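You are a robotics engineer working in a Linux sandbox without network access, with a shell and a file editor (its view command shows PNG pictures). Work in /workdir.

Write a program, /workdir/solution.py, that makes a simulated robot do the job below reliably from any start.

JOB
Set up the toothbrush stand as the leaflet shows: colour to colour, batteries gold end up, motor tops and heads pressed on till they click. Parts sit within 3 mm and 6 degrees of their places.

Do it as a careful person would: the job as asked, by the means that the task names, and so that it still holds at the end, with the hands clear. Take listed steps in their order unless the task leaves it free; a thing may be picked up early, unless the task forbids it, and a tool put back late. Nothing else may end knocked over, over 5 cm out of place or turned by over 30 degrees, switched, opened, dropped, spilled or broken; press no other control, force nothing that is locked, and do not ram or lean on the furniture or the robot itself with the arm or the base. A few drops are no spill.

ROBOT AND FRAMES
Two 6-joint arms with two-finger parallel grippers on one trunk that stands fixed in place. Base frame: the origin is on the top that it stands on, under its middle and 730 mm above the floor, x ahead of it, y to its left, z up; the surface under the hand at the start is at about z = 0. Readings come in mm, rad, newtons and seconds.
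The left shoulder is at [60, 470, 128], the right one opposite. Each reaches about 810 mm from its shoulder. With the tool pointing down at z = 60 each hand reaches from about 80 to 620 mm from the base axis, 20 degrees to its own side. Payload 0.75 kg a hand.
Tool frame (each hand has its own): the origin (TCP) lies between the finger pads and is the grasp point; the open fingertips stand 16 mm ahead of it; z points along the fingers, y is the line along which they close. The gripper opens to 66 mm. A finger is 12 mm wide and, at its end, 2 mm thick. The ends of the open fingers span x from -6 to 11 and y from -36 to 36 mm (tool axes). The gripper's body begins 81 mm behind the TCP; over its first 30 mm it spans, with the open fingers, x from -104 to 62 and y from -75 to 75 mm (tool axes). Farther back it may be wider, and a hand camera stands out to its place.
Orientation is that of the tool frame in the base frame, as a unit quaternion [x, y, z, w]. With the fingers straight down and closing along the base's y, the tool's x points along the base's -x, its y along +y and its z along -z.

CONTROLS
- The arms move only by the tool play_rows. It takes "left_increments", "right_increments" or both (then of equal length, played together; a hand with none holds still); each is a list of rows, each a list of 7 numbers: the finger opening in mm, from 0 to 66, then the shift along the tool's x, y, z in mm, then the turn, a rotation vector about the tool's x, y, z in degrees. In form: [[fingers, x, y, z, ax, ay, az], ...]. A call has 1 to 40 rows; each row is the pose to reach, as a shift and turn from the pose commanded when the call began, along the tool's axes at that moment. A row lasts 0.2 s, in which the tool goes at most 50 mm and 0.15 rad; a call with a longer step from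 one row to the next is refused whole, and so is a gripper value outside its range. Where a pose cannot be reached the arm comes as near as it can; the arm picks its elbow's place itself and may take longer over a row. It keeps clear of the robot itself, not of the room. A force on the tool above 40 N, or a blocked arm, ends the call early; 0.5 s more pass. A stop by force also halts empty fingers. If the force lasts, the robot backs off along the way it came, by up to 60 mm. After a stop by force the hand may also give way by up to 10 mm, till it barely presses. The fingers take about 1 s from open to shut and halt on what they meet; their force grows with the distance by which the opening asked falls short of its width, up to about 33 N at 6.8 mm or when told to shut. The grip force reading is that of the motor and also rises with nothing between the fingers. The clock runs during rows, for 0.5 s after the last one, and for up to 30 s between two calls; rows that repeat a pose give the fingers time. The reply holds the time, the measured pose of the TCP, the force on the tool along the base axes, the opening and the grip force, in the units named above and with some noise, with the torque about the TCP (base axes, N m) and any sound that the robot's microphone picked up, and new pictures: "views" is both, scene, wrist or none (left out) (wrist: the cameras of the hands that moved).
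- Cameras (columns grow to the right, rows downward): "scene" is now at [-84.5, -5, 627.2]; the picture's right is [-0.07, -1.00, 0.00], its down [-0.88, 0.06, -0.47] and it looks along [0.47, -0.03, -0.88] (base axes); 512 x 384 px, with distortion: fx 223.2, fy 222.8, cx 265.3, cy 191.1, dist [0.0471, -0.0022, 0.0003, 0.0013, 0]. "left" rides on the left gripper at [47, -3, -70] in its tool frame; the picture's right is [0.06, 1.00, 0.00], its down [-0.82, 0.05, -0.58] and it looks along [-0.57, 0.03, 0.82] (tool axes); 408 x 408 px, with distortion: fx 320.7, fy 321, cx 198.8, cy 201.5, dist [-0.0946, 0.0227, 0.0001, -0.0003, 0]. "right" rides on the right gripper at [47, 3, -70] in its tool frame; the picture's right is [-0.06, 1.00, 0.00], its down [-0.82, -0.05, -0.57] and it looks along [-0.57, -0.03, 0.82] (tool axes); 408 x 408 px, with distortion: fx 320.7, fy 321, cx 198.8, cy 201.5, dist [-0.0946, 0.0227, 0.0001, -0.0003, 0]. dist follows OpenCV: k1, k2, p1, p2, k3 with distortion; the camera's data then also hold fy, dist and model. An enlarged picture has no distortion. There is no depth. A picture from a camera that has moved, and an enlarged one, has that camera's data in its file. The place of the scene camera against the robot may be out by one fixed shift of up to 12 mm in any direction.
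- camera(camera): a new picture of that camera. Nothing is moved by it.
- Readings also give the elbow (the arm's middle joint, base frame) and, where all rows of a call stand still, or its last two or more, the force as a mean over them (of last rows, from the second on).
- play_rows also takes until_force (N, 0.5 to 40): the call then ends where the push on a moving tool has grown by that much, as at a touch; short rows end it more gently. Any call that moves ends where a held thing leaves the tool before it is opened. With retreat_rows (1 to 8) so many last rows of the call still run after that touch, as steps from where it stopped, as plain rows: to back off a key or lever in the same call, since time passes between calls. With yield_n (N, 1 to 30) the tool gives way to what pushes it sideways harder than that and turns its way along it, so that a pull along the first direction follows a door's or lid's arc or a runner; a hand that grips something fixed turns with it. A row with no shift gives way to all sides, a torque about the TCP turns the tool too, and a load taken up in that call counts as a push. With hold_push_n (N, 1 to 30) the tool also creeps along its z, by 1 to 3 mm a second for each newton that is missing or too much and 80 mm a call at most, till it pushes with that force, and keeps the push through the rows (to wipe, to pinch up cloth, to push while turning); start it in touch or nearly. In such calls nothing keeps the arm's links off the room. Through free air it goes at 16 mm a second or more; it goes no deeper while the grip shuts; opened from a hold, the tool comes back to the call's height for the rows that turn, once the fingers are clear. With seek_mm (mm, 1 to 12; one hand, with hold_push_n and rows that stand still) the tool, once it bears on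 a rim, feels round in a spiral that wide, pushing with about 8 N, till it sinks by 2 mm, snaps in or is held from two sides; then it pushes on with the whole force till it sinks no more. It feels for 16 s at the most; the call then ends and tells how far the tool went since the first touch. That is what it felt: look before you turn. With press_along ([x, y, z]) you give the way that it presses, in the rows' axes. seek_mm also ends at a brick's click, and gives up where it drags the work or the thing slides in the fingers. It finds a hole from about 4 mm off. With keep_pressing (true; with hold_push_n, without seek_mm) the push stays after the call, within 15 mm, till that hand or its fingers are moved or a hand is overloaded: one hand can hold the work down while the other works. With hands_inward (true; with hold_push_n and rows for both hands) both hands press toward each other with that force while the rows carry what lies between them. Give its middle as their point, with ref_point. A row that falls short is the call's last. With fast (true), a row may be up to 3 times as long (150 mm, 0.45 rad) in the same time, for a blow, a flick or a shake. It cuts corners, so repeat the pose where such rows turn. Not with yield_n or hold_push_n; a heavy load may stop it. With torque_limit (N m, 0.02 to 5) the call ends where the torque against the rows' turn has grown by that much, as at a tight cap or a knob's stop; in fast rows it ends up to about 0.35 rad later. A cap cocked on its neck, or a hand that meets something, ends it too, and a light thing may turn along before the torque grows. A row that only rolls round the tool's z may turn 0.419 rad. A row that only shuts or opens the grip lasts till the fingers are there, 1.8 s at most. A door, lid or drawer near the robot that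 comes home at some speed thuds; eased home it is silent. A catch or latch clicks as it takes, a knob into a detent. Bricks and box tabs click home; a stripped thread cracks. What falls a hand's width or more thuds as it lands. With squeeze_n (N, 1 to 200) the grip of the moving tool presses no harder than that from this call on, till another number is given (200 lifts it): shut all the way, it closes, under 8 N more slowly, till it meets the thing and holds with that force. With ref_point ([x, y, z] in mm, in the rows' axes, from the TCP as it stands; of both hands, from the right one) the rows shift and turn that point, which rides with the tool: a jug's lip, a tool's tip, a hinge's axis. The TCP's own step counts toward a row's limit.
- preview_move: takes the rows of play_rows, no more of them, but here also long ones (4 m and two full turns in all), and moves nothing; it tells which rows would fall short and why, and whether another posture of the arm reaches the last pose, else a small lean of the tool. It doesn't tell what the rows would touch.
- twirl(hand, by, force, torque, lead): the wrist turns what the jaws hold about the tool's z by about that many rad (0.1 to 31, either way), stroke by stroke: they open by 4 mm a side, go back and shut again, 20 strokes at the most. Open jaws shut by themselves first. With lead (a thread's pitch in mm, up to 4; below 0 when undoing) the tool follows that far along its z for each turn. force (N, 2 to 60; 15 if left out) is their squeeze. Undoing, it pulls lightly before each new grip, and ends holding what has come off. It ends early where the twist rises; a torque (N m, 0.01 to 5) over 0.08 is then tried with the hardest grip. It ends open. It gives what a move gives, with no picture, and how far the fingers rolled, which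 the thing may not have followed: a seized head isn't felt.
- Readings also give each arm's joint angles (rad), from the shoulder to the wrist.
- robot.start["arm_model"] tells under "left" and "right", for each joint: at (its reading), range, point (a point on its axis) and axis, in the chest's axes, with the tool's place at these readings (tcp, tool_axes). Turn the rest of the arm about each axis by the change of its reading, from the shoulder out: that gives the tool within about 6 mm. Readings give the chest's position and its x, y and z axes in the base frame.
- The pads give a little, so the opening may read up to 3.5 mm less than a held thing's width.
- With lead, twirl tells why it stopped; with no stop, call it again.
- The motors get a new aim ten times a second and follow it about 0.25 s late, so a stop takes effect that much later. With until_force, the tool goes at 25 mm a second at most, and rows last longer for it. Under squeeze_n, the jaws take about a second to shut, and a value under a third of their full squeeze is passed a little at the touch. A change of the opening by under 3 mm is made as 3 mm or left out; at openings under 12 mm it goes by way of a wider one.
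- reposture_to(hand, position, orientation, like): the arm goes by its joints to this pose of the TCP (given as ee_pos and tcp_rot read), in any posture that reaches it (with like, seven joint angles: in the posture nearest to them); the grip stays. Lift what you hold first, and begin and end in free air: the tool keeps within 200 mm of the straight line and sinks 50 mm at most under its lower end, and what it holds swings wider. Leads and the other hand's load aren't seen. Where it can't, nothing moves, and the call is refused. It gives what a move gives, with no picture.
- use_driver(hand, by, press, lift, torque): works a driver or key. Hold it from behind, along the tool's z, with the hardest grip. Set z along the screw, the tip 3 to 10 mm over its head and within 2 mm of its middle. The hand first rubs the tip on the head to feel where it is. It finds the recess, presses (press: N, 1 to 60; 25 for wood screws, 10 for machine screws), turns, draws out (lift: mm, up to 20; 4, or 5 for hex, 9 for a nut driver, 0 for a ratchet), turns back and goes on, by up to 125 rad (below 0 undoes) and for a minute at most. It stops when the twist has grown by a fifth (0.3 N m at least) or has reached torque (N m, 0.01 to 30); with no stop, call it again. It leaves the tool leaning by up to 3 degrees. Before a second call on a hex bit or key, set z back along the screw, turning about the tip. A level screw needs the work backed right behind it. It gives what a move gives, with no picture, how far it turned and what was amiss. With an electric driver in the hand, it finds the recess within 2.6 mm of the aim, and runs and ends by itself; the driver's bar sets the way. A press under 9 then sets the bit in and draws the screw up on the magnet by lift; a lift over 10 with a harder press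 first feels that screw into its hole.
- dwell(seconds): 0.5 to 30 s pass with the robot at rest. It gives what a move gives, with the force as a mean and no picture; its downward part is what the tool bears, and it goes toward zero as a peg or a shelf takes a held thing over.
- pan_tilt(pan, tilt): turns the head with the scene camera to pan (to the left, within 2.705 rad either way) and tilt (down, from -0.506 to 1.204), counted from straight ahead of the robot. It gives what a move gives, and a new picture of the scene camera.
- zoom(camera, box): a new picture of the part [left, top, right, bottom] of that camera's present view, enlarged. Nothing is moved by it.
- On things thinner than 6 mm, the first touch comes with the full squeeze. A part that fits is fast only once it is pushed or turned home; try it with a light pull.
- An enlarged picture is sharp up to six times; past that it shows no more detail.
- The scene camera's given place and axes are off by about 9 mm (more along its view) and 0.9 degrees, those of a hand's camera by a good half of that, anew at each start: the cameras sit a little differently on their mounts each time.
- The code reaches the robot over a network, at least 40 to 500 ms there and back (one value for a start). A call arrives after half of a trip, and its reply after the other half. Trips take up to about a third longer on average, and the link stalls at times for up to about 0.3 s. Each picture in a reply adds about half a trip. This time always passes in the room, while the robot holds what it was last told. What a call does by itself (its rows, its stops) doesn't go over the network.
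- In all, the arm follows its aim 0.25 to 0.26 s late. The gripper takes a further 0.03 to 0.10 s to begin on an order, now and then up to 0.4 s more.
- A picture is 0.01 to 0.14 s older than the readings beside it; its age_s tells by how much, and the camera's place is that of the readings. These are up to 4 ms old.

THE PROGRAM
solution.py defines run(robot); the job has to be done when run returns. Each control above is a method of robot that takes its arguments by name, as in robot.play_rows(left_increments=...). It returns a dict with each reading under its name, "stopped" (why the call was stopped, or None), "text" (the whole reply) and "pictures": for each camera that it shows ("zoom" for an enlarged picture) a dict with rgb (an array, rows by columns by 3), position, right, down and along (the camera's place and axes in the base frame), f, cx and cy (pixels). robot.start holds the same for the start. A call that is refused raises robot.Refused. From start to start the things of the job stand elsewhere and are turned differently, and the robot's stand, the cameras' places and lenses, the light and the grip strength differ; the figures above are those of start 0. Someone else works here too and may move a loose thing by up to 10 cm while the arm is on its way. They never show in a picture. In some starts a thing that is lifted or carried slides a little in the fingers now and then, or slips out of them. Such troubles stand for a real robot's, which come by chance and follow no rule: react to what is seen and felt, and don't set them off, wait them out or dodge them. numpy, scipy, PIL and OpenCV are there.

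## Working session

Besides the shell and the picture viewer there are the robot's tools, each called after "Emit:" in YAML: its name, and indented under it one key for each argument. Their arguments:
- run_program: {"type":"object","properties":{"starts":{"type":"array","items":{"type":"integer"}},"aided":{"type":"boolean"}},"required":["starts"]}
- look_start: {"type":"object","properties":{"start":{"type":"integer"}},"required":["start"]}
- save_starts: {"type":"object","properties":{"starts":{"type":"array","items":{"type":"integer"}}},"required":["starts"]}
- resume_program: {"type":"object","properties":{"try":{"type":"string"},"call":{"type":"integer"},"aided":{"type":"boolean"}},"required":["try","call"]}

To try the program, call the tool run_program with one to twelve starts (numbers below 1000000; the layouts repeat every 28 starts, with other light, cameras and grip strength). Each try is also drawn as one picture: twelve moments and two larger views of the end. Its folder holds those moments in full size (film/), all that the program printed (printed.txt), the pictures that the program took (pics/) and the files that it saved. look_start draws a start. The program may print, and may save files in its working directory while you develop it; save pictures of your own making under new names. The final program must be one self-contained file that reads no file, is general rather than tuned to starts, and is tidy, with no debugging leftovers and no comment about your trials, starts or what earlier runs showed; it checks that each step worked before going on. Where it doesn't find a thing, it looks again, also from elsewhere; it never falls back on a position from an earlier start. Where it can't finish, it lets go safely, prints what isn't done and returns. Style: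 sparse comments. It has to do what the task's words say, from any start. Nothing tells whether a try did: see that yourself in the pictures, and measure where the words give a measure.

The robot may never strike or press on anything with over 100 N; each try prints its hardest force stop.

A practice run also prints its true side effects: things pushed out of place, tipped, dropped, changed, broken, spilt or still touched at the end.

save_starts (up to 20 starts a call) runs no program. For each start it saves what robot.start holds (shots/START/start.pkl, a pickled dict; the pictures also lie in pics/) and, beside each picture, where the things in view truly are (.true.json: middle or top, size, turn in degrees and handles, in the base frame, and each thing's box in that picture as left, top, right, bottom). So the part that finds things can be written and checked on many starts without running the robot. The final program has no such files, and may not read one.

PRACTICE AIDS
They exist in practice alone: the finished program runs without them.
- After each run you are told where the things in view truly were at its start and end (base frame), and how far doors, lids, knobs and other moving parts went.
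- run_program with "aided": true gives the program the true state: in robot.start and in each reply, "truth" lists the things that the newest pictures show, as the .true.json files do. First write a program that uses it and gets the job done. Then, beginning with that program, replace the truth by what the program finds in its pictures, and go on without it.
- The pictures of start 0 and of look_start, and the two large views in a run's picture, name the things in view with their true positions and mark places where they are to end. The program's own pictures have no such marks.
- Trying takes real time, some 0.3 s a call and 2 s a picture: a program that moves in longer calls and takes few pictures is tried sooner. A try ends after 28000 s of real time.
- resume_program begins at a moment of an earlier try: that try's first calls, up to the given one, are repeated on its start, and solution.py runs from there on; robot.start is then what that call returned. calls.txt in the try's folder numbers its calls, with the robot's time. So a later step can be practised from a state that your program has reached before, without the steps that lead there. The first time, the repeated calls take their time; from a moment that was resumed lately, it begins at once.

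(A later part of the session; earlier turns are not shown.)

```bash
cd /workdir && cat src/09_job.py
```

```text
# The job.

STEPS = (("beaker", "tube"), ("handle",), ("battery",), ("top",), ("head",))
SEAT_Z = {"battery": 42.0, "top": 77.5, "head": 45.0}
ENTRY = {"beaker": 8.0, "tube": 16.0, "handle": 28.0, "battery": 36.0, "top": 14.5, "head": 14.0}
SYMMETRY = {"handle": 2 * np.pi, "head": 2 * np.pi, "tube": np.pi}
SNAPPING = ("top", "head")
TABLE = np.array([[120, -480, 0], [120, 620, 0], [580, -480, 60], [580, 640, 60]])
MAX_TURNS = 10
SURE_TURN = 1.7 * DEG


class Job:
    def __init__(self, robot):
        self.belief = Belief()
        self.hands = [Hand(self.belief, robot, side) for side in ("left", "right")]
        for hand in self.hands:
            hand.pair = self.hands
        self.head = Head(self.belief, robot)
        self.scene = Scene(self.belief, self.head, self.hands)
        self.planner = Planner(self.scene)
        self.busy, self.reviewed = None, None

    def part(self, kind, colour):
        return next((p for p in self.scene.parts if (p.kind, p.colour) == (kind, colour)), None)

    def seat(self, part):
        """The thing that takes the part, and the pose that the part is to have."""
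        stand = self.scene.stand
        if part.kind in SEAT_Z:
            base = self.part("top" if part.kind == "head" else "handle", part.colour or "red")
            at = EZ * SEAT_Z[part.kind]
            T = base.pose() if base.state == "set" else self.seat(base)[1]
        else:
            base, T, spots = stand, stand.pose(), {"beaker": BEAKER_AT, "tube": TUBE_AT}
            at = (*(spots.get(part.kind) or (SOCKET_X, ROW[part.colour])), FLOOR_Z)
        return base, pose(frame(T[:3, 2], stand.pose()[:3, 0]), point(T, at))

    def offset(self, part):
        """How far the part is from its seat: sideways, upward, in tilt and in turn."""
        T = inverse(self.seat(part)[1]) @ part.pose()
        turned = wrap(yaw_of(T), SYMMETRY[part.kind]) if part.kind in SYMMETRY else 0.0
        return np.hypot(*point(T, EZ * ENTRY[part.kind])[:2]), T[2, 3], tilt_of(T), turned

    def is_seated(self, part):
        aside, up, tilt, _ = self.offset(part)
        return aside < 5 and up < 3.5 and tilt < 6 * DEG

    def knows_turn(self, part):
        return self.belief.doubt(self.scene.stand, part)[5, 5] < SURE_TURN ** 2

    def riders(self, part):
        """The parts that sit in or on the part."""
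        near = [p for p in self.scene.parts if p.parent is part]
        return near + [rider for p in near for rider in self.riders(p)]

    # Looking

    def survey(self):
        """Checks with the scene camera that all is still in place, and seeks what is not."""
        scene, view = self.scene, self.head.view(TABLE)
        if scene.top is None:
            scene.find_table(view)
        seen = scene.observe(view)
        if scene.stand.state != "lost" and not seen[scene.stand] and scene.search_again(view, scene.stand):
            seen = scene.observe(view)
        for part in scene.parts:
            if seen.get(part) is False and part.state == "loose":
                self.lose(part)
                note('LOST', part.name)  #D
        for thing in scene.fixtures + scene.parts:
            if thing.state == "lost":
                self.find(view, thing)
        note('survey', snap(scene, view, '', seen), 'missing', [t.name for t in scene.fixtures + scene.parts if t.state == 'lost'])  #D

    def find(self, view, thing):
        """Looks for a lost thing on the table; one that has been in a hand, also in its seat."""
        last = thing.pose()
        if self.scene.search(view, thing):
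            return True
        if thing.turns and self.is_due(thing) and self.scene.try_at(view, thing, self.seat(thing)[1]):
            if thing.kind not in SNAPPING and self.is_seated(thing):
                self.settle_in(thing)
            return True
        thing.put(None, last)
        return False

    def glance(self):
        """A quick check that no loose part has left its place."""
        loose = [part for part in self.scene.parts if part.state == "loose"]
        view = self.head.view(np.array([point(part.pose(), part.spot) for part in loose]), 600)
        for part in loose:
            if self.scene.has_gone(view, part):
                note('GLANCE', part.name, snap(self.scene, view, 'glance'))  #D
                raise Trouble("the " + part.name + " has been moved")

    def look(self, hand, thing, zoom=1.0, at=None):
        """Takes a picture with the hand's camera. Returns whether the thing is where it should be."""
        view = hand.view(point(thing.pose(), thing.shape.middle if at is None else at), zoom)
        before = dump_look(self.scene, view, hand, thing)  #D
        if not hand.held and zoom == 1:
            self.scene.see_fingers(view, hand)
        if hand.held:
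            hand.held.loosen(spread(0.2, [0.4, 0.4, 0.4 * (not hand.held.shape.is_round)]),
                             pose(p=inverse(hand.held.local)[:3, 3]))
        seen = self.scene.observe(view, thing)
        report_look(self.scene, view, hand, thing, seen, before)  #D
        if not seen.get(thing) and thing.state == "loose" and thing.parent is None and thing in self.scene.parts:
            found = self.scene.search_again(view, thing)
            note('  searched', found, snap(self.scene, view, 'again'))  #D
            return found or seen.get(thing)
        return seen.get(thing)

    def confirm(self, hand, part, zoom=1.0, at=None):
        seen = self.look(hand, part, zoom, at)
        if seen is False:
            self.lose(part)
            raise Trouble("the " + part.name + " has gone")
        return seen

    def lose(self, part):
        for thing in self.riders(part)[::-1] + [part]:
            thing.hang_on(None)
            thing.state = "lost"
        for hand in self.hands:
            hand.held = None if hand.held is part else hand.held

    def calibrate(self, hand):
        """Shows the stand to the hand's camera in several postures, to learn the arm's errors."""
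        stand = self.scene.stand
        middle = point(stand.pose(), (-10, 0, 20))
        heading = np.arctan2(*(middle - hand.mount[:3, 3])[1::-1])
        for roll, lean, far in ((0, 0, 310), (70, 15, 270), (-70, 15, 270), (0, -15, 290)):
            R = turn(EZ * heading) @ turn(EY * -lean * DEG) @ turn(EZ * roll * DEG) @ DOWN
            T = pose(R, middle - R @ (EYE + far * SIGHT))
            if np.isfinite(self.planner.posture_cost(hand, T, 0)) \
                    and self.planner.hand_room(T, FULL_OPENING) > 18:
                self.travel(hand, T, FULL_OPENING)
                self.look(hand, stand)
        note('calibrated', hand.errors[:6] / DEG, hand.camera.local[:3, 3] - hand.eye[:3, 3])  #D

    def inspect(self, part):
        """Looks at a part from close by, and from more sides until its front is known."""
        tried = []
        for _ in range(4):
            side = None
            if not part.faced and not part.unseen.all():
                side = unit(part.pose()[:3, :3] @ CIRCLE[part.unseen].sum(0))
            elif part.state == "set" and part.kind != "tube":
                side = -part.pose()[:3, 0]
            hand, T = self.planner.viewpoint(point(part.pose(), part.spot), side, self.busy, tried)
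            if hand is None or side is not None and side[2] < -0.5:
                return
            self.travel(hand, T, FULL_OPENING)
            tried.append(T)
            if self.confirm(hand, part) and part.faced and (part.state != "set" or self.knows_turn(part)):
                return

    def review(self):
        """Measures anew how the parts on the stand are turned."""
        parts = [p for p in self.scene.parts if p.state == "set" and p.kind in SYMMETRY]
        for part in parts:
            part.loosen(spread(0, [0, 0, 2 if part.kind == "head" else 4]))
        for part in parts:
            if not self.knows_turn(part):
                self.inspect(part)
        note('REVIEW', [(p.name, '%.1f' % (self.offset(p)[3] / DEG), '%.1f' % (self.belief.doubt(self.scene.stand, p)[5, 5] ** .5 / DEG)) for p in parts])  #D

    def seek(self, part):
        """Looks for a lost part with the hands' cameras: where it was last, then all round."""
        scene, last = self.scene, part.pose()[:3, 3] * [1, 1, 0]
        places = [last] * 2 * int(last.any())
        for thing in scene.known(scene.parts + [scene.leaflet]):
            places += list(apply(thing.pose(), np.array([[50, 60, 0], [50, -60, 0], [-70, 0, 0]])))
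        tried = []
        for place in places:
            hand, T = self.planner.viewpoint(place, None, self.busy, tried[-1:], (230, 290))
            if hand:
                self.travel(hand, T, FULL_OPENING)
                tried.append(T)
                view = hand.view()
                scene.observe(view)
                found = self.find(view, part)
                note('  seek', part.name, found, snap(scene, view, 'seek'))  #D
                if found:
                    return
        part.turns += MAX_TURNS // 2

    # Moving

    def park(self):
        if self.busy:
            self.travel(self.busy, self.busy.park, FULL_OPENING)
        self.busy = None

    def travel(self, hand, T, opening):
        if self.busy is not hand:
            self.park()
        self.busy = hand
        path = self.planner.route(hand, T, max(opening, hand.opening))
        hand.drive(path, 0.8 if hand.held else 1, None if hand.held else opening)

    def grasp(self, part, plan):
        """Shuts a hand on the part as plan() advises. Returns the hand and the rest of the plan."""
        seen = False
        for attempt in range(3):
            cost, hand, grasp, onward = plan()
            if np.isinf(cost):
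                raise Trouble("no grasp for the " + part.name)
            width = grasp_width(part, grasp)
            opening = opening_for(part, grasp)
            way = self.planner.way_out(part.pose() @ grasp, opening)
            hover = moved(part.pose() @ grasp, way * 45)
            note('plan %s cost %.1f %s tilt %d at %.0f' % (part.name, cost, hand.side, np.arctan2(grasp[2, 0], -grasp[2, 2]) / DEG, point(grasp, (3.5, 0, 12))[2]), 'room %.1f' % self.planner.hand_room(part.pose() @ grasp, opening, [part]))  #D
            far, turned = hand.error(hover)
            if far < 10 and turned < 0.1 and abs(hand.grip - opening) < 3:
                break
            self.travel(hand, hover, opening)
            if part.state == "loose" and not attempt:
                self.glance()
            seen = self.confirm(hand, part)
        part.shunned.append(hand.pose())
        for far, within in ((18, 2.5), (0, 1.5)):
            hand.settle(moved(part.pose() @ grasp, way * far), within, speed=0.3)
            seen = self.confirm(hand, part, 1.4) or seen
            if not seen and len(part.shunned) < 3:
                raise Trouble("the " + part.name + " cannot be made out")
            if hand.error(moved(part.pose() @ grasp, way * far))[0] > 8:
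                raise Trouble("the " + part.name + " has moved")
        hand.settle(part.pose() @ grasp, 1.5, speed=0.3)
        note('at grasp', difference(part.pose() @ grasp, hand.pose()) / spread(1, 1))  #D
        reply = hand.set_grip(0, squeeze_n=GRASPS[part.kind][2])
        note('closed %.1f want %.1f' % (hand.opening, width), reply[hand.side + '_grasp_force'])  #D
        if not max(width - 5, 1) < hand.opening < width + 2.5:
            hand.set_grip(opening)
            raise Trouble("missed the " + part.name)
        self.hold(hand, part)
        return hand, onward

    @staticmethod
    def hold(hand, part):
        """The fingers have shut on the part, which centres it between them."""
        T = inverse(hand.pose()) @ part.pose()
        height = point(inverse(T), (3.5, 0, 10))[2]
        pinch = pose(frame(T[:3, 2] * [1, 0, 1], np.cross(EY, T[:3, 2])), point(T, EZ * height) * [1, 0, 1])
        R = frame(pinch[:3, 2], T[:3, 0])
        part.put(hand, pose(R, pinch[:3, 3] - R[:, 2] * height))
        part.loosen(spread([1.5, 0.4, 1.5], [1, 3, 0 if part.shape.is_round else 3]),
                    inverse(part.local) @ pinch)
        part.state, hand.held, hand.width, hand.clicked = "held", part, hand.opening, False

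    def choose(self, hand, poses, left):
        """Which of the poses suits the part as it now sits in the hand."""
        part = hand.held
        tools = poses @ inverse(part.local)
        opening = opening_for(part, inverse(part.local))
        costs = self.planner.tool_costs(tools, opening, [part], left, 3)[self.hands.index(hand)] + left
        costs += 0.05 * np.linalg.norm(tools[:, :3, :3] - hand.pose()[:3, :3], axis=(1, 2))
        if np.isinf(costs.min()):
            raise Trouble("nowhere to put the " + part.name)
        return costs.argmin()

    def lower(self, hand, place, entry):
        """Lowers the held part to the pose that place() gives, which it enters by `entry`."""
        part = hand.held
        within = 1.0 if entry and part.kind == "head" else 1.8

        def tool(height):
            return place() @ pose(p=EZ * height) @ inverse(part.local)

        def off():
            return difference(place(), part.pose())

        def hover():
            for _ in range(6):
                if np.hypot(*off()[:2]) > 10 or np.linalg.norm(off()[3:]) > 12 * DEG:
                    self.travel(hand, tool(entry + 25), hand.opening)
                    self.confirm(hand, part)
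                hand.drive(hand.line(tool(entry + 6)), 0.3)
                self.confirm(hand, part, 1.3, np.zeros(3))
                note(' hover', off() / spread(1, 1))  #D
                miss = max(np.hypot(*off()[:2]) / within, np.linalg.norm(off()[3:]) / (1.5 * DEG))
                if miss < 1:
                    break
            if miss > 2.5:
                raise Trouble("the " + part.name + " cannot be lined up")

        self.travel(hand, tool(entry + 25), hand.opening)
        self.confirm(hand, part)
        for _ in range(6):
            hover()
            hand.drive(hand.line(tool(entry - 8 if entry else -2)), 0.15, free=False)
            note(' entered', off() / spread(1, 1), hand.force)  #D
            if not entry:
                return
            if off()[2] < entry - 3 and np.hypot(*off()[:2]) < 4:
                hand.drive(hand.line(tool(1 if part.kind == "battery" else -2)), 0.2, free=False)
                note(' down', off() / spread(1, 1), hand.force)  #D
                return
            hand.drive(hand.line(moved(hand.pose(), EZ * (entry + 6 - off()[2]))), 0.3)
            self.seat(part)[0].loosen(spread([0.3, 0.3, 0], [0.3, 0.3, 0.3]))
        raise Trouble("the " + part.name + " does not go in")

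    def press(self, hand):
        """Pushes the held part straight down, harder and harder, until it clicks."""
        q, part = hand.q, hand.held
        for force in (6, 10, 14, 18, 23, 29):
            if not hand.clicked:
                hand.push(q, part.pose()[:3, 3], force)
                note(' press', force, difference(self.seat(part)[1], part.pose()) / spread(1, 1), hand.force, 'dq', (hand.q - q) / DEG)  #D

    def release(self, hand, base):
        part = hand.held
        opening = max(opening_for(part, inverse(part.local)), min(hand.opening + 9, FULL_OPENING))
        hand.set_grip(opening)
        part.hang_on(base)
        part.loosen(spread(0.7, [1.5, 1.5, 0 if part.shape.is_round else 1.5]))
        part.state, hand.held = "loose", None
        way = self.planner.way_out(hand.pose(), opening)
        hand.drive(hand.line(moved(hand.pose(), way * 45)), 0.4)

    def bring(self, part, aside=False):
        """Moves the part one stage on: to its seat, or to where it can be gripped anew."""
        if not part.faced or tilt_of(part.pose()) > 0.1:
            self.inspect(part)
        hand, (poses, left) = self.grasp(
            part, lambda: self.planner.plan(part, self.seat(part)[1], aside or not part.faced))
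        hand.drive(hand.line(moved(hand.pose(), EZ * 40)), 0.4)
        self.confirm(hand, part, 1.3)
        left[:len(TURNS)] += insertion_cost(part, inverse(part.local))
        k = self.choose(hand, poses, left)
        note('goes to', k // 24, poses[k][:3, 3], 'left %.1f' % left[k])  #D
        if k < len(TURNS):
            self.insert(hand, TURNS[k])
        else:
            self.lower(hand, lambda: poses[k], 0)
            self.release(hand, None)
            self.confirm(hand, part)
        part.shunned.pop()

    def insert(self, hand, turned):
        part = hand.held
        self.lower(hand, lambda: self.seat(part)[1] @ turned, ENTRY[part.kind])
        if part.kind in SNAPPING:
            self.press(hand)
        self.scene.stand.loosen(spread([0.4, 0.4, 0], [0, 0, 0.2]))
        if part.kind in SEAT_Z:
            self.part("handle", part.colour).loosen(spread(0, [0, 0, 6]))
        self.release(hand, self.seat(part)[0])
        self.check(hand, part, hand.clicked)

    def check(self, hand, part, clicked):
        """Sees whether the part that was just let go is in its seat."""
        if clicked:
            self.settle_in(part)
        if not self.look(hand, part) and not clicked:
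            self.inspect(part)
        note('SET', part.name, np.divide(self.offset(part), [1, 1, DEG, DEG]), clicked)  #D
        if not clicked:
            if part.kind in SNAPPING or not self.is_seated(part):
                part.hang_on(None)
                raise Trouble("the " + part.name + " is not home")
            self.settle_in(part)

    def settle_in(self, part):
        """Takes in that the part is in its seat, which leaves it little play."""
        base, seat = self.seat(part)
        part.hang_on(base)
        T = inverse(base.pose()) @ seat @ flat(0, 0, yaw_of(inverse(seat) @ part.pose()))
        play = {"beaker": 1.0, "tube": 1.5, "handle": 0.8, "battery": 0.6}.get(part.kind, 0.3)
        H = np.eye(6)[:5] / spread([play / 2, play / 2, 0.3], play)[:5, None]
        self.belief.fuse(base, part, T, H, np.zeros(5), np.eye(5))
        part.state = "set"

    def turns_of(self, part):
        return [self.offset(p)[3] for p in [part] + self.riders(part) if p.kind in SYMMETRY]

    def twist(self, part):
        """Turns a part in its seat, with the parts that ride on it, until they face the front."""
        def error():
            return (max(self.turns_of(part)) + min(self.turns_of(part))) / 2

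        hand, _ = self.grasp(part, lambda: self.planner.plan_twist(part))
        for _ in range(3):
            hand.drive(hand.line(part.pose() @ flat(0, 0, -error()) @ inverse(part.local)), 0.2, free=False)
            self.look(hand, part, 1.3)
            note(' twisted', error() / DEG)  #D
            if abs(error()) < DEG:
                break
        self.release(hand, self.scene.stand)
        part.loosen(spread(0, [0, 0, 3]))
        self.settle_in(part)
        if not self.confirm(hand, part) or not self.knows_turn(part):
            self.inspect(part)
        note('TWISTED', part.name, error() / DEG)  #D

    def put_down(self, hand):
        """Sets the held part down at a free place: upright, lying, or else as it hangs."""
        part = hand.held
        R = part.pose()[:3, :3]
        hanging = pose(R, -EZ * (part.shape.corners @ R[2]).min())
        poses = np.array([(pose(p=spot) @ TURNS, [lying(part, T, spot) for T in TURNS], moved(TURNS @ hanging, spot))
                          for spot in self.planner.spots(part, part.pose())]).reshape(-1, 4, 4)
        left = np.resize(np.repeat([0.0, 4.0, 8.0], len(TURNS)), len(poses))
        place = poses[self.choose(hand, poses, left)]
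        self.lower(hand, lambda: place, 0)
        self.release(hand, None)
        self.confirm(hand, part)

    def recover(self):
        """After a trouble: gets the hand empty and free, and takes stock."""
        hand = self.busy
        if hand:
            part = hand.held
            if part and (hand.clicked or self.riders(part)):
                self.release(hand, self.seat(part)[0])
                self.settle_in(part)
            hand.drive(hand.line(moved(hand.pose(), EZ * 45)), 0.4)
            if hand.held and hand.opening < min(hand.width / 2, 2):
                self.lose(part)
            elif hand.held:
                self.confirm(hand, part)
                self.put_down(hand)
        self.park()
        self.survey()

    # Deciding

    def is_due(self, part):
        """Whether all that has to be under the part is in place."""
        below = {"battery": ["handle"], "top": ["handle", "battery"], "head": ["top"]}.get(part.kind, [])
        return all(p and p.state == "set" for p in (self.part(kind, part.colour) for kind in below))

    def due_parts(self):
        """The parts of the first step that is not done and can still be worked at."""
        cells = [p for p in self.scene.parts if p.kind == "battery"]
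        filled = [p.colour for p in cells if p.state == "set"]
        empty = [c for c in COLOURS if c not in filled and self.part("handle", c).state == "set"]
        for cell in cells:
            if cell.state != "set":
                cell.colour = empty[0] if empty else None
        for kinds in STEPS:
            parts = [p for p in self.scene.parts if p.kind in kinds and p.state != "set"
                     and p.turns < MAX_TURNS and self.is_due(p)]
            if parts:
                return parts
        return []

    def askew(self):
        """A part on the stand that is known not to face the front."""
        for part in self.scene.parts:
            if part.kind in ("handle", "tube") and part.state == "set" and part.turns < MAX_TURNS:
                turns = self.turns_of(part)
                if np.abs(turns).max() > 3.3 * DEG and abs(max(turns) + min(turns)) > 3 * DEG \
                        and self.knows_turn(part):
                    return part
        return None

    def in_the_way(self, part):
        """A loose part that blocks the part's seat, or else one that keeps the hands off it."""
        goal = self.seat(part)[1]
        others = [p for p in self.scene.parts if p is not part and p.state == "loose" and p.turns < MAX_TURNS]
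        column = apply(goal, np.vstack([part.shape.skin[0][::3] + EZ * z for z in (0, 30)]))
        for other in others:
            if other.distance(column).min() < 4:
                return other
        return None

    def neighbour_to_move(self, part):
        goal, middle = self.seat(part)[1], point(part.pose(), part.shape.middle)
        others = [p for p in self.scene.parts if p is not part and p.state == "loose" and p.turns < MAX_TURNS]
        gaps = {p: p.distance(np.array([middle, goal[:3, 3]])).min() for p in others}
        near = sorted((p for p in others if gaps[p] < 110), key=gaps.get)
        for group in [[p] for p in near] + [near] * bool(near):
            if np.isfinite(self.planner.plan(part, goal, ignore=group)[0]):
                for other in group:
                    if np.isfinite(self.planner.plan(other, self.seat(other)[1], True)[0]):
                        return other
        return None

    def step(self):
        """Does the next thing that is to be done. False if there is none."""
        parts = self.due_parts()
        stage = parts[0].kind if parts else "end"
        if stage in ("head", "end") and stage != self.reviewed:
            checkpoint(self, self.scene.stand)  #D
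            self.review()
            self.reviewed = stage
            return True
        part = self.askew() if stage == self.reviewed else None
        if part:
            checkpoint(self, part)  #D
            part.turns += 2
            self.twist(part)
        elif any(p.state == "loose" for p in parts):
            costs = {p: self.planner.plan(p, self.seat(p)[1])[0] for p in parts if p.state == "loose"}
            part = min(costs, key=lambda p: (bool(self.in_the_way(p)), costs[p], p.turns))
            checkpoint(self, part)  #D
            part.turns += 1
            other = self.in_the_way(part) or np.isinf(costs[part]) and self.neighbour_to_move(part)
            if other:
                note('ASIDE', other.name)  #D
                other.turns += 1
            self.bring(other or part, bool(other))
        elif parts:
            checkpoint(self, parts[0])  #D
            parts[0].turns += 1
            self.seek(parts[0])
        return bool(part or parts)

    def prepare(self):
        for hand in self.hands:
            hand.drive(hand.line(hand.park))
        self.survey()
        for hand in self.hands:
            self.calibrate(hand)

    def work(self):
        troubles, upset = 0, False
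        while troubles < 40:
            try:
                if upset:
                    self.recover()
                upset = False
                if not self.step():
                    return
            except (Trouble, ValueError) as trouble:
                note('TROUBLE', trouble, *[traceback.format_exc()] * isinstance(trouble, ValueError))  #D
                troubles, upset = troubles + 1, True

    def finish(self):
        """Lets go of what is still held, gets the hands clear and tells what is left undone."""
        for _ in range(3):
            try:
                if self.busy and self.busy.held:
                    self.recover()
                self.park()
                break
            except Trouble:
                self.back_off(self.busy)
        for part in self.scene.parts:
            if part.state != "set":
                print("Not done: the", part.name, "is not in its place.")
            elif abs(self.offset(part)[3]) > 6 * DEG:
                print("Not done: the", part.name, "does not face the front.")

    def back_off(self, hand):
        """Lowers what the hand holds onto whatever is below, lets go of it and rises."""
        with contextlib.suppress(Trouble):
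            if hand.held:
                height = apply(hand.held.pose(), hand.held.shape.corners)[:, 2].min()
                hand.feel_down(height)
        with contextlib.suppress(Trouble):
            if hand.held:
                self.release(hand, None)
            hand.drive(hand.line(moved(hand.pose(), EZ * 60)), 0.4)


def run(robot):
    job = Job(robot)
    try:
        job.prepare()
        job.work()
    except Exception as error:
        print("Giving up:", repr(error))
    job.finish()
```

```bash
cd /workdir && cat src/06_scene.py
```

```text
# The things on the table: finding them in a picture and following them.

CIRCLE = about(EZ, np.arange(360) * DEG)[..., 0]


def block_distance(block, points):
    kind, middle, size = block
    x, y, z = np.moveaxis(points - middle, -1, 0)
    if kind == "post":
        r0, r1, height = size
        gaps = [np.hypot(x, y) - r0 - (r1 - r0) * np.clip(z / height + 0.5, 0, 1),
                np.abs(z) - height / 2]
    elif kind == "box":
        gaps = [np.abs(x) - size[0], np.abs(y) - size[1], np.abs(z) - size[2]]
    else:
        run, half, height = size
        gaps = [((np.abs(x) - run) * height + z * run) / np.hypot(height, run), np.abs(y) - half,
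                z - height]
    gaps = np.array(gaps)
    return np.sqrt((np.maximum(gaps, 0) ** 2).sum(0)) + np.minimum(gaps.max(0), 0)


class Thing(Frame):
    """`key` is the colour by which it is sought, `spot` a place on it with that colour.

    The state is "lost", "loose", "held" or "set"; `girth` rows are (z, radius) along its axis.
    """

    def __init__(self, belief, kind, shape, key, spot, girth=(), colour=None):
        super().__init__(belief)
        self.kind, self.shape, self.key, self.spot = kind, shape, key, np.array(spot, float)
        self.girth = np.array(girth, float).reshape(-1, 2)
        self.colour = colour
        self.name = f"{colour} {kind}" if colour else kind
        self.state = "lost"
        self.unseen = np.ones(360, bool)
        self.turns, self.shunned = 0, []

    @property
    def faced(self):
        """Whether its front is known; a handle has a round model until its button was seen."""
        return self.kind != "handle" or not self.shape.is_round

    def slip(self):
        """How much it may have moved unnoticed, and about which of its points."""
        turning = 6 * (not self.shape.is_round)
        if not len(self.girth):
            return spread([4, 4, 0], [0, 0, 2]), np.eye(4)
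        if self.state == "set":
            play = 0.3 if self.parent.state == "set" else 1.5
            return spread([play / 2, play / 2, 0.5], [play, play, turning]), np.eye(4)
        return spread(4, [6, 6, turning]), pose(p=self.shape.middle)

    def distance(self, points):
        local = apply(inverse(self.pose()), points)
        return np.min([block_distance(block, local) for block in self.shape.blocks], 0)

    def beads(self):
        """Spheres along the axis that fill the thing: middles and radii."""
        z, radius = self.girth.T
        at = np.linspace(z[0] + radius[0], z[-1] - radius[-1], 8)
        return at[:, None] * EZ, np.interp(at, z, radius)

    def rests(self, rng, count, upright):
        """Random rotations in which it may rest."""
        if not len(self.girth):
            return about(EZ, rng.uniform(-18, 18, count) * DEG)
        lean = rng.choice([90.0, 55.0, 180.0], count, p=[0.5, 0.43, 0.07]) * (not upright)
        lean[lean == 55] = rng.uniform(15, 120, (lean == 55).sum())
        heading, roll = rng.uniform(0, 2 * np.pi, (2, count))
        return about(EZ, heading) @ about(EY, lean * DEG) @ about(EZ, roll)


class Scene:
    def __init__(self, belief, head, arms):
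        self.belief, self.head, self.arms = belief, head, arms
        self.top = None
        self.stand = Thing(belief, "stand", stand_shape(), YELLOW, (SOCKET_X, ROW["yellow"], 36))
        self.boards = [Thing(belief, "board", board_shape(*size), BOARD, (0, 0, BOARD_Z))
                       for size in ((13, 20), (2.5, 22))]
        self.leaflet = Thing(belief, "leaflet", leaflet_shape(), WHITE, (12, 0, 36))
        self.fixtures = [self.stand, self.leaflet] + self.boards
        self.parts = [
            Thing(belief, "beaker", beaker_shape(), ORANGE, EZ * 40, [(0, 24), (75, 28)]),
            Thing(belief, "tube", tube_shape(), TEAL, EZ * 60, [(0, 14), (45, 13), (110, 2)])]
        for kind, shape, z, girth in (("handle", handle_shape, 51, [(0, 13), (78, 13)]),
                                      ("top", top_shape, 15, [(0, 13), (33, 13), (47, 5), (59, 2)]),
                                      ("head", head_shape, 8, [(0, 6.5), (45, 4), (66, 6.5)])):
            self.parts += [Thing(belief, kind, shape(colour), colour, EZ * z, girth, name)
                           for name, colour in COLOURS.items()]
        cell = battery_shape()
        self.parts += [Thing(belief, "battery", cell, GOLD, EZ * 42, [(0, 7), (50, 7)])
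                       for _ in COLOURS]

    def known(self, but=()):
        return [t for t in self.fixtures + self.parts if t.state != "lost" and t not in but]

    def find_table(self, view):
        """The outline of the table top, as far as the view shows it."""
        wood = AGREEMENT[:, [WOOD, BOARD]].max(1)[view.cell[::4, ::4]] > 0.2
        wood = cv2.morphologyEx(np.uint8(wood), cv2.MORPH_OPEN, np.ones((7, 7), np.uint8))
        _, blob, boxes, _ = cv2.connectedComponentsWithStats(wood)
        large = boxes[:, 4] > 0.1 * wood.sum()
        camera = view.camera.pose()
        rays = view.rays(np.argwhere(large[blob] & (blob > 0))[::7, ::-1] * 4) @ camera[:3, :3].T
        rays = rays[rays[:, 2] < -0.2]
        self.top = ConvexHull((camera[:3, 3] - rays * camera[2, 3] / rays[:, 2:])[:, :2]).equations

    def on_table(self, points, margin=0):
        return (points[..., :2] @ self.top[:, :2].T + self.top[:, 2]).max(-1) < -margin

    def ground(self, points, margin=0, slope=1e9):
        """The height of the flat top under each point."""
        z = np.zeros(points.shape[:-1])
        for thing in self.boards + [self.stand]:
            if thing.state != "lost":
                _, _, size = thing.shape.blocks[0]
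                local = apply(inverse(thing.pose()), points)
                inside = (size[:2] + margin - np.abs(local[..., :2])).min(-1)
                z = np.maximum(z, np.minimum(inside * slope, 2 * size[2]))
        return z

    def solids(self, view, but):
        """All else that may stand in the view, with its pose in the camera."""
        to_camera = inverse(view.camera.pose())
        solids = [(t.shape, to_camera @ t.pose()) for t in self.known([but])]
        return solids + [solid for arm in self.arms for solid in arm.solids(view.camera)]

    def take_in(self, view, thing, fit, others):
        shape, (T, (H, y), _) = thing.shape, fit
        far = np.linalg.norm(point(T, shape.middle))
        ray = pose(frame(inverse(T)[:3, 3] - shape.middle, EX), shape.middle)
        slack = adjoint(ray) * spread(0.1 + far * np.array([4e-4, 4e-4, 0.3 / shape.radius]),
                                      0.1 + 10 / shape.radius)
        if thing in self.parts and not shape.is_round:
            tip = apply(T, shape.corners[shape.corners[:, 2] > 1.6 * shape.middle[2]])
            clear = thing.kind != "handle" and in_sight(view, tip, others).mean() > 0.85
            slack = np.c_[slack, spread(0, [0, 0, 0.5 + far / 300 if clear else 40])]
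        self.belief.fuse(view.camera, thing, T, H, y, np.eye(len(y)) + H @ slack @ slack.T @ H.T)
        if thing.kind == "handle":
            self.read_button(view, thing, others)

    def see_fingers(self, view, arm):
        """Fits the empty fingers, which tells how the camera sits on the hand. True if seen."""
        T, shape = inverse(arm.camera.local), fingers_shape(round(arm.opening, 1))
        prior = self.belief.doubt(arm.camera, arm)
        start, _ = align(view, shape, T, prior)
        fit = fit_edges(view, shape, T, prior, start, [], 8)
        if not fit or fit[2] < 0.75:
            return False
        H, y = fit[1]
        slack = H * spread([0.3, 0.1, 0.3], 0.2)
        self.belief.fuse(arm.camera, arm, fit[0], H, y, np.eye(6) + slack @ slack.T)
        return True

    def measure(self, view, thing, T, prior, others):
        """A fit of the thing near T that the picture bears out, or None."""
        shape, start = thing.shape, T
        mask, _ = visible_skin(view, shape, T, others)
        J = view.slopes(T, shape.skin[0][mask][::10]).reshape(-1, 6)
        blur = np.sqrt(2 * np.mean((J @ prior * J).sum(1))) if len(J) else 0
        if blur > 3:
            start, _ = align(view, shape, T, prior, mask)
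        fit = fit_edges(view, shape, T, prior, start, others, int(np.clip(2 * blur, 3, 6)))
        if fit and fit[2] > 0.5 and \
                skin_agreement(view, shape, fit[0], others)[0] > min(0.1, 1.4 - 2 * fit[2]):
            return fit
        return None

    def track(self, view, thing, keen=False):
        """True if seen, False if it should be seen and is not there, None if the view can't tell.

        Where the expected pose fits badly (if keen: less than well), a slip is allowed for.
        """
        T = inverse(view.camera.pose()) @ thing.pose()
        shape, others = thing.shape, self.solids(view, thing)
        mask, area = visible_skin(view, shape, T, others)
        share = mask.sum() / max((area > 0).sum(), 1)
        if area[mask].sum() < 150 or share < (0.25 if thing in self.parts else 0.03):
            return None
        prior = self.belief.doubt(view.camera, thing)
        fit = self.measure(view, thing, T, prior, others)
        if fit and surprise(fit, T, prior) > 25:
            fit = None
        if share > 0.35 and (fit is None or keen and fit[2] < 0.85):
            slip, about = thing.slip()
            A = adjoint(about) * slip
            wide = self.measure(view, thing, T, prior + A @ A.T, others)
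            if wide and wide[2] > max(0.65, fit[2] + 0.1 if fit else 0):
                excess = surprise(wide, T, prior + A @ A.T)
                if excess < (25 if thing.state == "held" else 12):
                    fit = wide
                    if surprise(wide, T, prior) > 12:
                        thing.loosen(slip * max(1, np.sqrt(excess)), about)
        if fit:
            self.take_in(view, thing, fit, others)
            return True
        return False if self.has_gone(view, thing) else None

    def has_gone(self, view, thing):
        """Whether the view shows the bare background where the thing should be."""
        shape, T = thing.shape, inverse(view.camera.pose()) @ thing.pose()
        mask, _ = visible_skin(view, shape, T, self.solids(view, thing))
        key = BLACK if thing.key == GOLD else thing.key
        keyed = (shape.skin[2] == key) & not_glancing(shape, T, 0.2)
        mask &= keyed
        agree = AGREEMENT[view.cells_at(view.project(apply(T, shape.skin[0][mask])))]
        bare = agree[:, [WOOD, BOARD] + [WHITE] * (thing.key != GOLD)].max(1) > 0.3
        return mask.sum() > max(10, 0.4 * keyed.sum()) and bare.mean() > 0.6 \
            and (agree[:, key] > 0).mean() < 0.25

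    def observe(self, view, target=None):
        """Follows the things in the view, the surest first. Returns the outcome for each."""
        eye = view.camera.pose()[:3, 3]

        def rank(thing):
            far = np.linalg.norm(point(thing.pose(), thing.shape.middle) - eye)
            return thing is not self.stand, thing.kind == "battery", far / thing.shape.radius

        things = sorted(self.known([self.leaflet] + self.boards), key=rank)
        return {thing: self.track(view, thing, thing is target) for thing in things}

    def read_button(self, view, handle, others):
        """Measures where round a handle its white button is, or notes where it is not."""
        T = inverse(view.camera.pose()) @ handle.pose()
        rows = np.array([-3, -1.5, 0, 1.5, 3, -13])
        seen = apply(T, CIRCLE * 13.5 + EZ * (BUTTON_Z + rows[:, None, None]))
        pixels, eye = view.project(seen), inverse(T)[:3, 3] - EZ * BUTTON_Z
        facing = unit(eye - CIRCLE * 13.5)
        clear = in_sight(view, seen, others) & ((facing * CIRCLE).sum(1) > 0.1) \
            & ((unit(facing * [1, 1, 0]) * CIRCLE).sum(1) > 0.3)
        clear &= first_hits(unit(seen[2]), [(handle.shape, T)])[2] != WHITE
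        agree = AGREEMENT[view.cells_at(pixels)]
        white = (agree[..., WHITE] - agree[..., handle.key]) / 2
        white = (white[:-1] - (white[-1] * clear[-1] + 0.5).clip(0)) * clear[:-1]
        apart = np.abs(wrap(np.arange(360)[:, None] - np.arange(360), 360))
        inside = apart < 20 * np.sqrt(1 - (rows[:-1, None, None] / 6) ** 2)
        score = np.einsum("rab,rb->a", inside, white) / inside[:, 0].sum()
        best = score.argmax()
        size = view.f / np.linalg.norm(eye) * np.hypot(*unit(eye)[:2])
        if size < 0.5:
            return
        handle.unseen &= score > -0.3
        if score[best] < (0.55 if handle.faced and apart[180, best] > 25 else 0.3):
            return
        angle = best + np.average(wrap(np.arange(360) - best, 360),
                                  weights=np.maximum(score - 0.85 * score[best], 0))
        sigma = (2.7 + 0.7 / size - 2 * unit(eye[:2]) @ CIRCLE[best, :2]) / score[best] * DEG
        measured = T @ flat(0, 0, angle * DEG - np.pi)
        if not handle.faced:
            handle.local = handle.local @ inverse(T) @ measured
            handle.loosen(spread(0, [0, 0, 20]))
            handle.shape = handle_shape(handle.key, True)
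        elif ((angle - 180) * DEG / 2.5) ** 2 > sigma ** 2 + self.belief.doubt(view.camera, handle)[5, 5]:
            handle.loosen(spread(0, [0, 0, angle - 180]))
        if handle.state == 'set' and sigma < 2.5 * DEG: note('   button', handle.name, 'yaw %.1f (%.1f) sigma %.1f score %.2f off %d' % (yaw_of(view.camera.pose() @ measured) / DEG - 90, angle - 180, sigma / DEG, score[best], wrap(best - np.arctan2(eye[1], eye[0]) / DEG, 360)))  #D
        self.belief.fuse(view.camera, handle, measured, np.eye(6)[5:] / sigma, np.zeros(1), np.eye(1))

    def unexplained(self, view):
        """The view's cells, changed so that what known things account for counts for no other."""
        camera, (width, height) = view.camera.pose(), view.size
        rays = view.rays(np.mgrid[:width:4, :height:4].T + 1.5) @ camera[:3, :3].T
        top = self.on_table(camera[:3, 3] - rays * camera[2, 3] / np.minimum(rays[..., 2:], -0.01), 8)
        cell = np.where(top.repeat(4, 0).repeat(4, 1)[:height, :width], view.cell, BLANK)
        fixed = [thing.shape for thing in self.fixtures]
        for shape, T in self.solids(view, None):
            for low, high, colours in zip(shape.low, shape.high, shape.colour):
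                seen = apply(T, np.vstack([low, high]))
                if seen[:, 2].min() < 10 or shape in fixed[2:]:
                    continue
                hull = cv2.convexHull(np.int32(view.project(seen).clip(-9999, 9999).round()))
                corner, end = (v[0].clip(0, view.size) for v in (hull.min(0), hull.max(0)))
                if (end <= corner).any():
                    continue
                mask = np.zeros((end - corner)[::-1], np.uint8)
                cv2.fillConvexPoly(mask, hull - np.int32(corner), 1)
                at = tuple((np.argwhere(mask) + corner[::-1]).T)
                own = view.cell[at]
                hidden = (AGREEMENT[own, colours[0]] > -0.5) & (cell[at] != BLANK)
                if shape not in fixed or colours[0] not in (WHITE, OTHER):
                    cell[at] = np.where(hidden, BLANK, cell[at])
                else:
                    cell[at] = np.where(hidden, own + BLANK + 1, cell[at])
        return cell

    def guesses(self, view, thing, cell, upright):
        """Likely poses in the base frame, bred from pixels of the thing's key colour."""
        rng, camera = np.random.default_rng(0), view.camera.pose()
        eye, is_part = camera[:3, 3], thing in self.parts
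        step = max(2, int(view.f / max(eye[2] * 1.2, 60) * (0.4 * thing.girth[0, 1] if is_part else 12)))
        keyed = cv2.blur(AGREEMENT[:, thing.key][cell], (step, step))[::step, ::step]
        rays = view.rays(np.argwhere(keyed > 0.25)[:, ::-1] * step) @ camera[:3, :3].T
        rays = rays[rays[:, 2] < -0.15]

        def settle(rays, R):
            height = -(R[:, 2] @ (thing.shape.corners[::4] - thing.spot).T).min(1)
            z = height
            for _ in range(1 + is_part):
                poses = pose(R, eye + rays * ((z - eye[2]) / rays[:, 2])[:, None] - R @ thing.spot)
                z = height + self.ground(point(poses, thing.shape.middle))
            return poses

        if self.leaflet.state != "lost":
            rays = rays[self.leaflet.distance(eye + rays * (thing.spot[2] + 15 - eye[2]) / rays[:, 2:]) > 0]
        if not len(rays):
            return []
        few = is_part and upright
        count = int(np.clip(50 * len(rays), 2000, 12000)) // (1 + 2 * few)
        rays, R = rays[rng.integers(len(rays), size=count)], thing.rests(rng, count, upright)
        for width in (0.6, 0.35, 0.2, 0):
            poses = settle(rays, R)
            scores = skin_scores(view, thing.shape, inverse(camera) @ poses, slice(None, None, 6), cell)
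            scores[~self.is_possible(thing, poses, 8)] = -np.inf
            order, families, places = np.argsort(-scores), [], []
            while len(order) and len(families) < (9 if width else 6) - 3 * few and scores[order[0]] > 0:
                apart = np.linalg.norm(point(poses[order] - poses[order[0]], thing.spot), axis=1)
                alike = (apart < thing.shape.radius * 0.6) & (R[order, :, 2] @ R[order[0], :, 2] > 0.93)
                families.append(np.resize(order[alike][:3], 120))
                places.append(point(poses[order[0]], thing.spot))
                crowded = (np.linalg.norm(places - places[-1], axis=1) < thing.shape.radius).sum() > 3
                order = order[~(alike | crowded & (apart < thing.shape.radius))]
            if not families or not width:
                return [poses[family[0]] for family in families]
            parents = np.concatenate(families)
            noise = rng.normal(size=(len(parents), 6)) * width
            noise[np.arange(len(parents)) % 120 < 3] = 0
            rays = unit(rays[parents] + noise[:, :3] * 2 * step / view.f)
            R = about(EZ, noise[:, 3] * (0.3 if is_part else 0.1)) @ R[parents] \
                @ about(EZ, noise[:, 4] * is_part)

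    def is_possible(self, thing, poses, slack):
        """Whether the poses are on the table and keep out of the other things."""
        spots = point(poses, thing.spot)
        possible = self.on_table(spots, 0 if thing in self.parts else 60)
        if thing in self.boards and self.stand.state != "lost":
            side = 1 if thing is self.boards[0] else -1
            possible &= (spots[:, 1] - self.stand.pose()[1, 3]) * side > BOARD_HALF
        if len(thing.girth):
            beads, radii = thing.beads()
            beads, radii = apply(poses, beads[::3]), radii[::3]
            for other in self.fixtures[:2] if len(poses) > 1 else self.known([thing] + self.boards):
                if other.state != "lost":
                    possible &= (other.distance(beads) > radii - slack).all(1)
        return possible

    def gap_below(self, thing, T):
        """How far the thing floats over all that could bear it; below 0, how far it is sunk."""
        points = apply(T, np.vstack([thing.shape.corners[::4], thing.shape.skin[0][::6]]))
        floats = min([(points[:, 2] - self.ground(points, 2)).min()]
                     + [other.distance(points).min() + 3 for other in self.known([thing] + self.boards)])
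        return max(floats, 0) + min((points[:, 2] - self.ground(points, -3, 1)).min(), 0)

    def rest_at(self, thing, T, free):
        """Starts the thing afresh, resting about at T; `free` widens what the table leaves open."""
        middle, upright = point(T, thing.shape.middle), tilt_of(T) < 0.1
        roll, span = 0 if thing.shape.is_round else 20, 20 if upright else thing.shape.radius
        at_edge = self.ground(middle[None], span)[0] != self.ground(middle[None], -span)[0]
        if thing is self.leaflet:
            sigma = spread([15, 15, 2], [0.5, 1.5, 6])
        elif thing in self.fixtures:
            sigma = spread([15, 15, 0.3], [0.1, 0.1, 6])
        elif upright:
            sigma = spread([7, 7, 0.5 + 4 * at_edge], [0.7, 0.7, roll])
        else:
            level = abs(T[2, 2]) < 0.03 and not at_edge
            sigma = spread([7, 7, 2 if level else 5], [1 + roll, 5 if level else 12, 12])
        thing.put(None, T)
        thing.loosen(sigma * [free, free, 1, 1, 1, np.sqrt(free)],
                     inverse(T) @ pose(frame(EZ, EX if upright else T[:3, 2]), middle))

    def search(self, view, thing):
        """Looks for a lost thing in the view. True if found."""
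        if thing.kind == "handle":
            thing.shape, thing.unseen = handle_shape(thing.key), np.ones(360, bool)
        cell, others = self.unexplained(view), self.solids(view, thing)
        camera, shape = view.camera.pose(), thing.shape

        def judge(guess, again=True):
            self.rest_at(thing, guess, 1)
            prior, T = self.belief.doubt(view.camera, thing), inverse(camera) @ guess
            start, _ = align(view, shape, T, prior, slice(None, None, 2), cell, 100)
            fit = fit_edges(view, shape, T, prior, start, others, 5 if thing in self.parts else 16)
            if fit is None:
                return 0, guess, fit
            fitted = camera @ fit[0]
            gap = self.gap_below(thing, fitted) if thing in self.parts else 0
            if again and abs(gap) > 2.5 and fit[2] > 0.5:
                ray = point(fitted, shape.middle) - camera[:3, 3]
                return judge(moved(fitted, ray * gap / max(-ray[2], 1)), False)
            agreement, area = skin_agreement(view, shape, fit[0], others)
            score = skin_scores(view, shape, fit[0][None], cell=cell)[0]
            if DEBUG: print('   ',thing.name,point(camera@fit[0],shape.middle).round(),'tilt %d/%d found %.2f agree %.2f score %d area %d gap %.1f'%(tilt_of(guess)/DEG,tilt_of(camera@fit[0])/DEG,fit[2],agreement,score,area,gap),again)  #D
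            good = fit[2] > 0.5 and agreement > 0.9 - fit[2] and abs(gap) < 5 + camera[2, 3] / 50 \
                and score > max(100, area * (0.12 if thing in self.boards else 0.3)) \
                and self.is_possible(thing, fitted[None], 7)[0]
            return good * score * fit[2] ** 2 * (1.2 if tilt_of(guess) < 0.1 else 1), guess, fit

        def best_of(guesses):
            return max(map(judge, guesses), key=lambda verdict: verdict[0], default=(0, None, None))

        guesses = self.guesses(view, thing, cell, True)
        if thing in self.parts:
            guesses += self.guesses(view, thing, cell, False)
        merit, guess, fit = best_of(guesses)
        if merit and thing.kind == "head":
            merit, guess, fit = best_of(guess @ flat(0, 0, AROUND[::4, None]))
        if merit:
            self.rest_at(thing, guess, 20)
            thing.state = "loose"
            self.take_in(view, thing, fit, others)
        return merit > 0

    def try_at(self, view, part, T):
        """Sees whether a lost part stands at T, whichever way it is turned."""
        if part.kind == "handle":
            part.shape, part.unseen = handle_shape(part.key), np.ones(360, bool)
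        others, fits = self.solids(view, part), []
        sigma = spread([0.7, 0.7, 2], [1.5, 1.5, 20 * (not part.shape.is_round)])
        for start in T @ flat(0, 0, AROUND[::len(AROUND) if part.shape.is_round else 4, None]):
            part.put(None, start, sigma)
            local = inverse(view.camera.pose()) @ start
            fit = self.measure(view, part, local, self.belief.doubt(view.camera, part), others)
            if fit and fit[2] > 0.65 and skin_agreement(view, part.shape, fit[0], others)[0] > 0.3:
                fits.append((fit, start))
        if fits:
            fit, start = max(fits, key=lambda pair: pair[0][2])
            part.put(None, start, sigma)
            part.state = "loose"
            self.take_in(view, part, fit, others)
        return bool(fits)

    def search_again(self, view, thing):
        """Looks for the thing anywhere in the view; if it is not found, all stays as it was."""
        before = dict(vars(thing)), self.belief.P.copy()
        thing.state = "lost"
        if self.search(view, thing):
            return True
        vars(thing).update(before[0])
        self.belief.P = before[1]
        return False


def surprise(fit, expected, prior):
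    """The squared distance of a fit from the expected pose, in standard deviations."""
    T, (H, y), _ = fit
    miss = y - H @ difference(T, expected)
    return miss @ np.linalg.solve(H @ (prior + np.diag(spread(0.3, 0.5) ** 2)) @ H.T + np.eye(6), miss)
```

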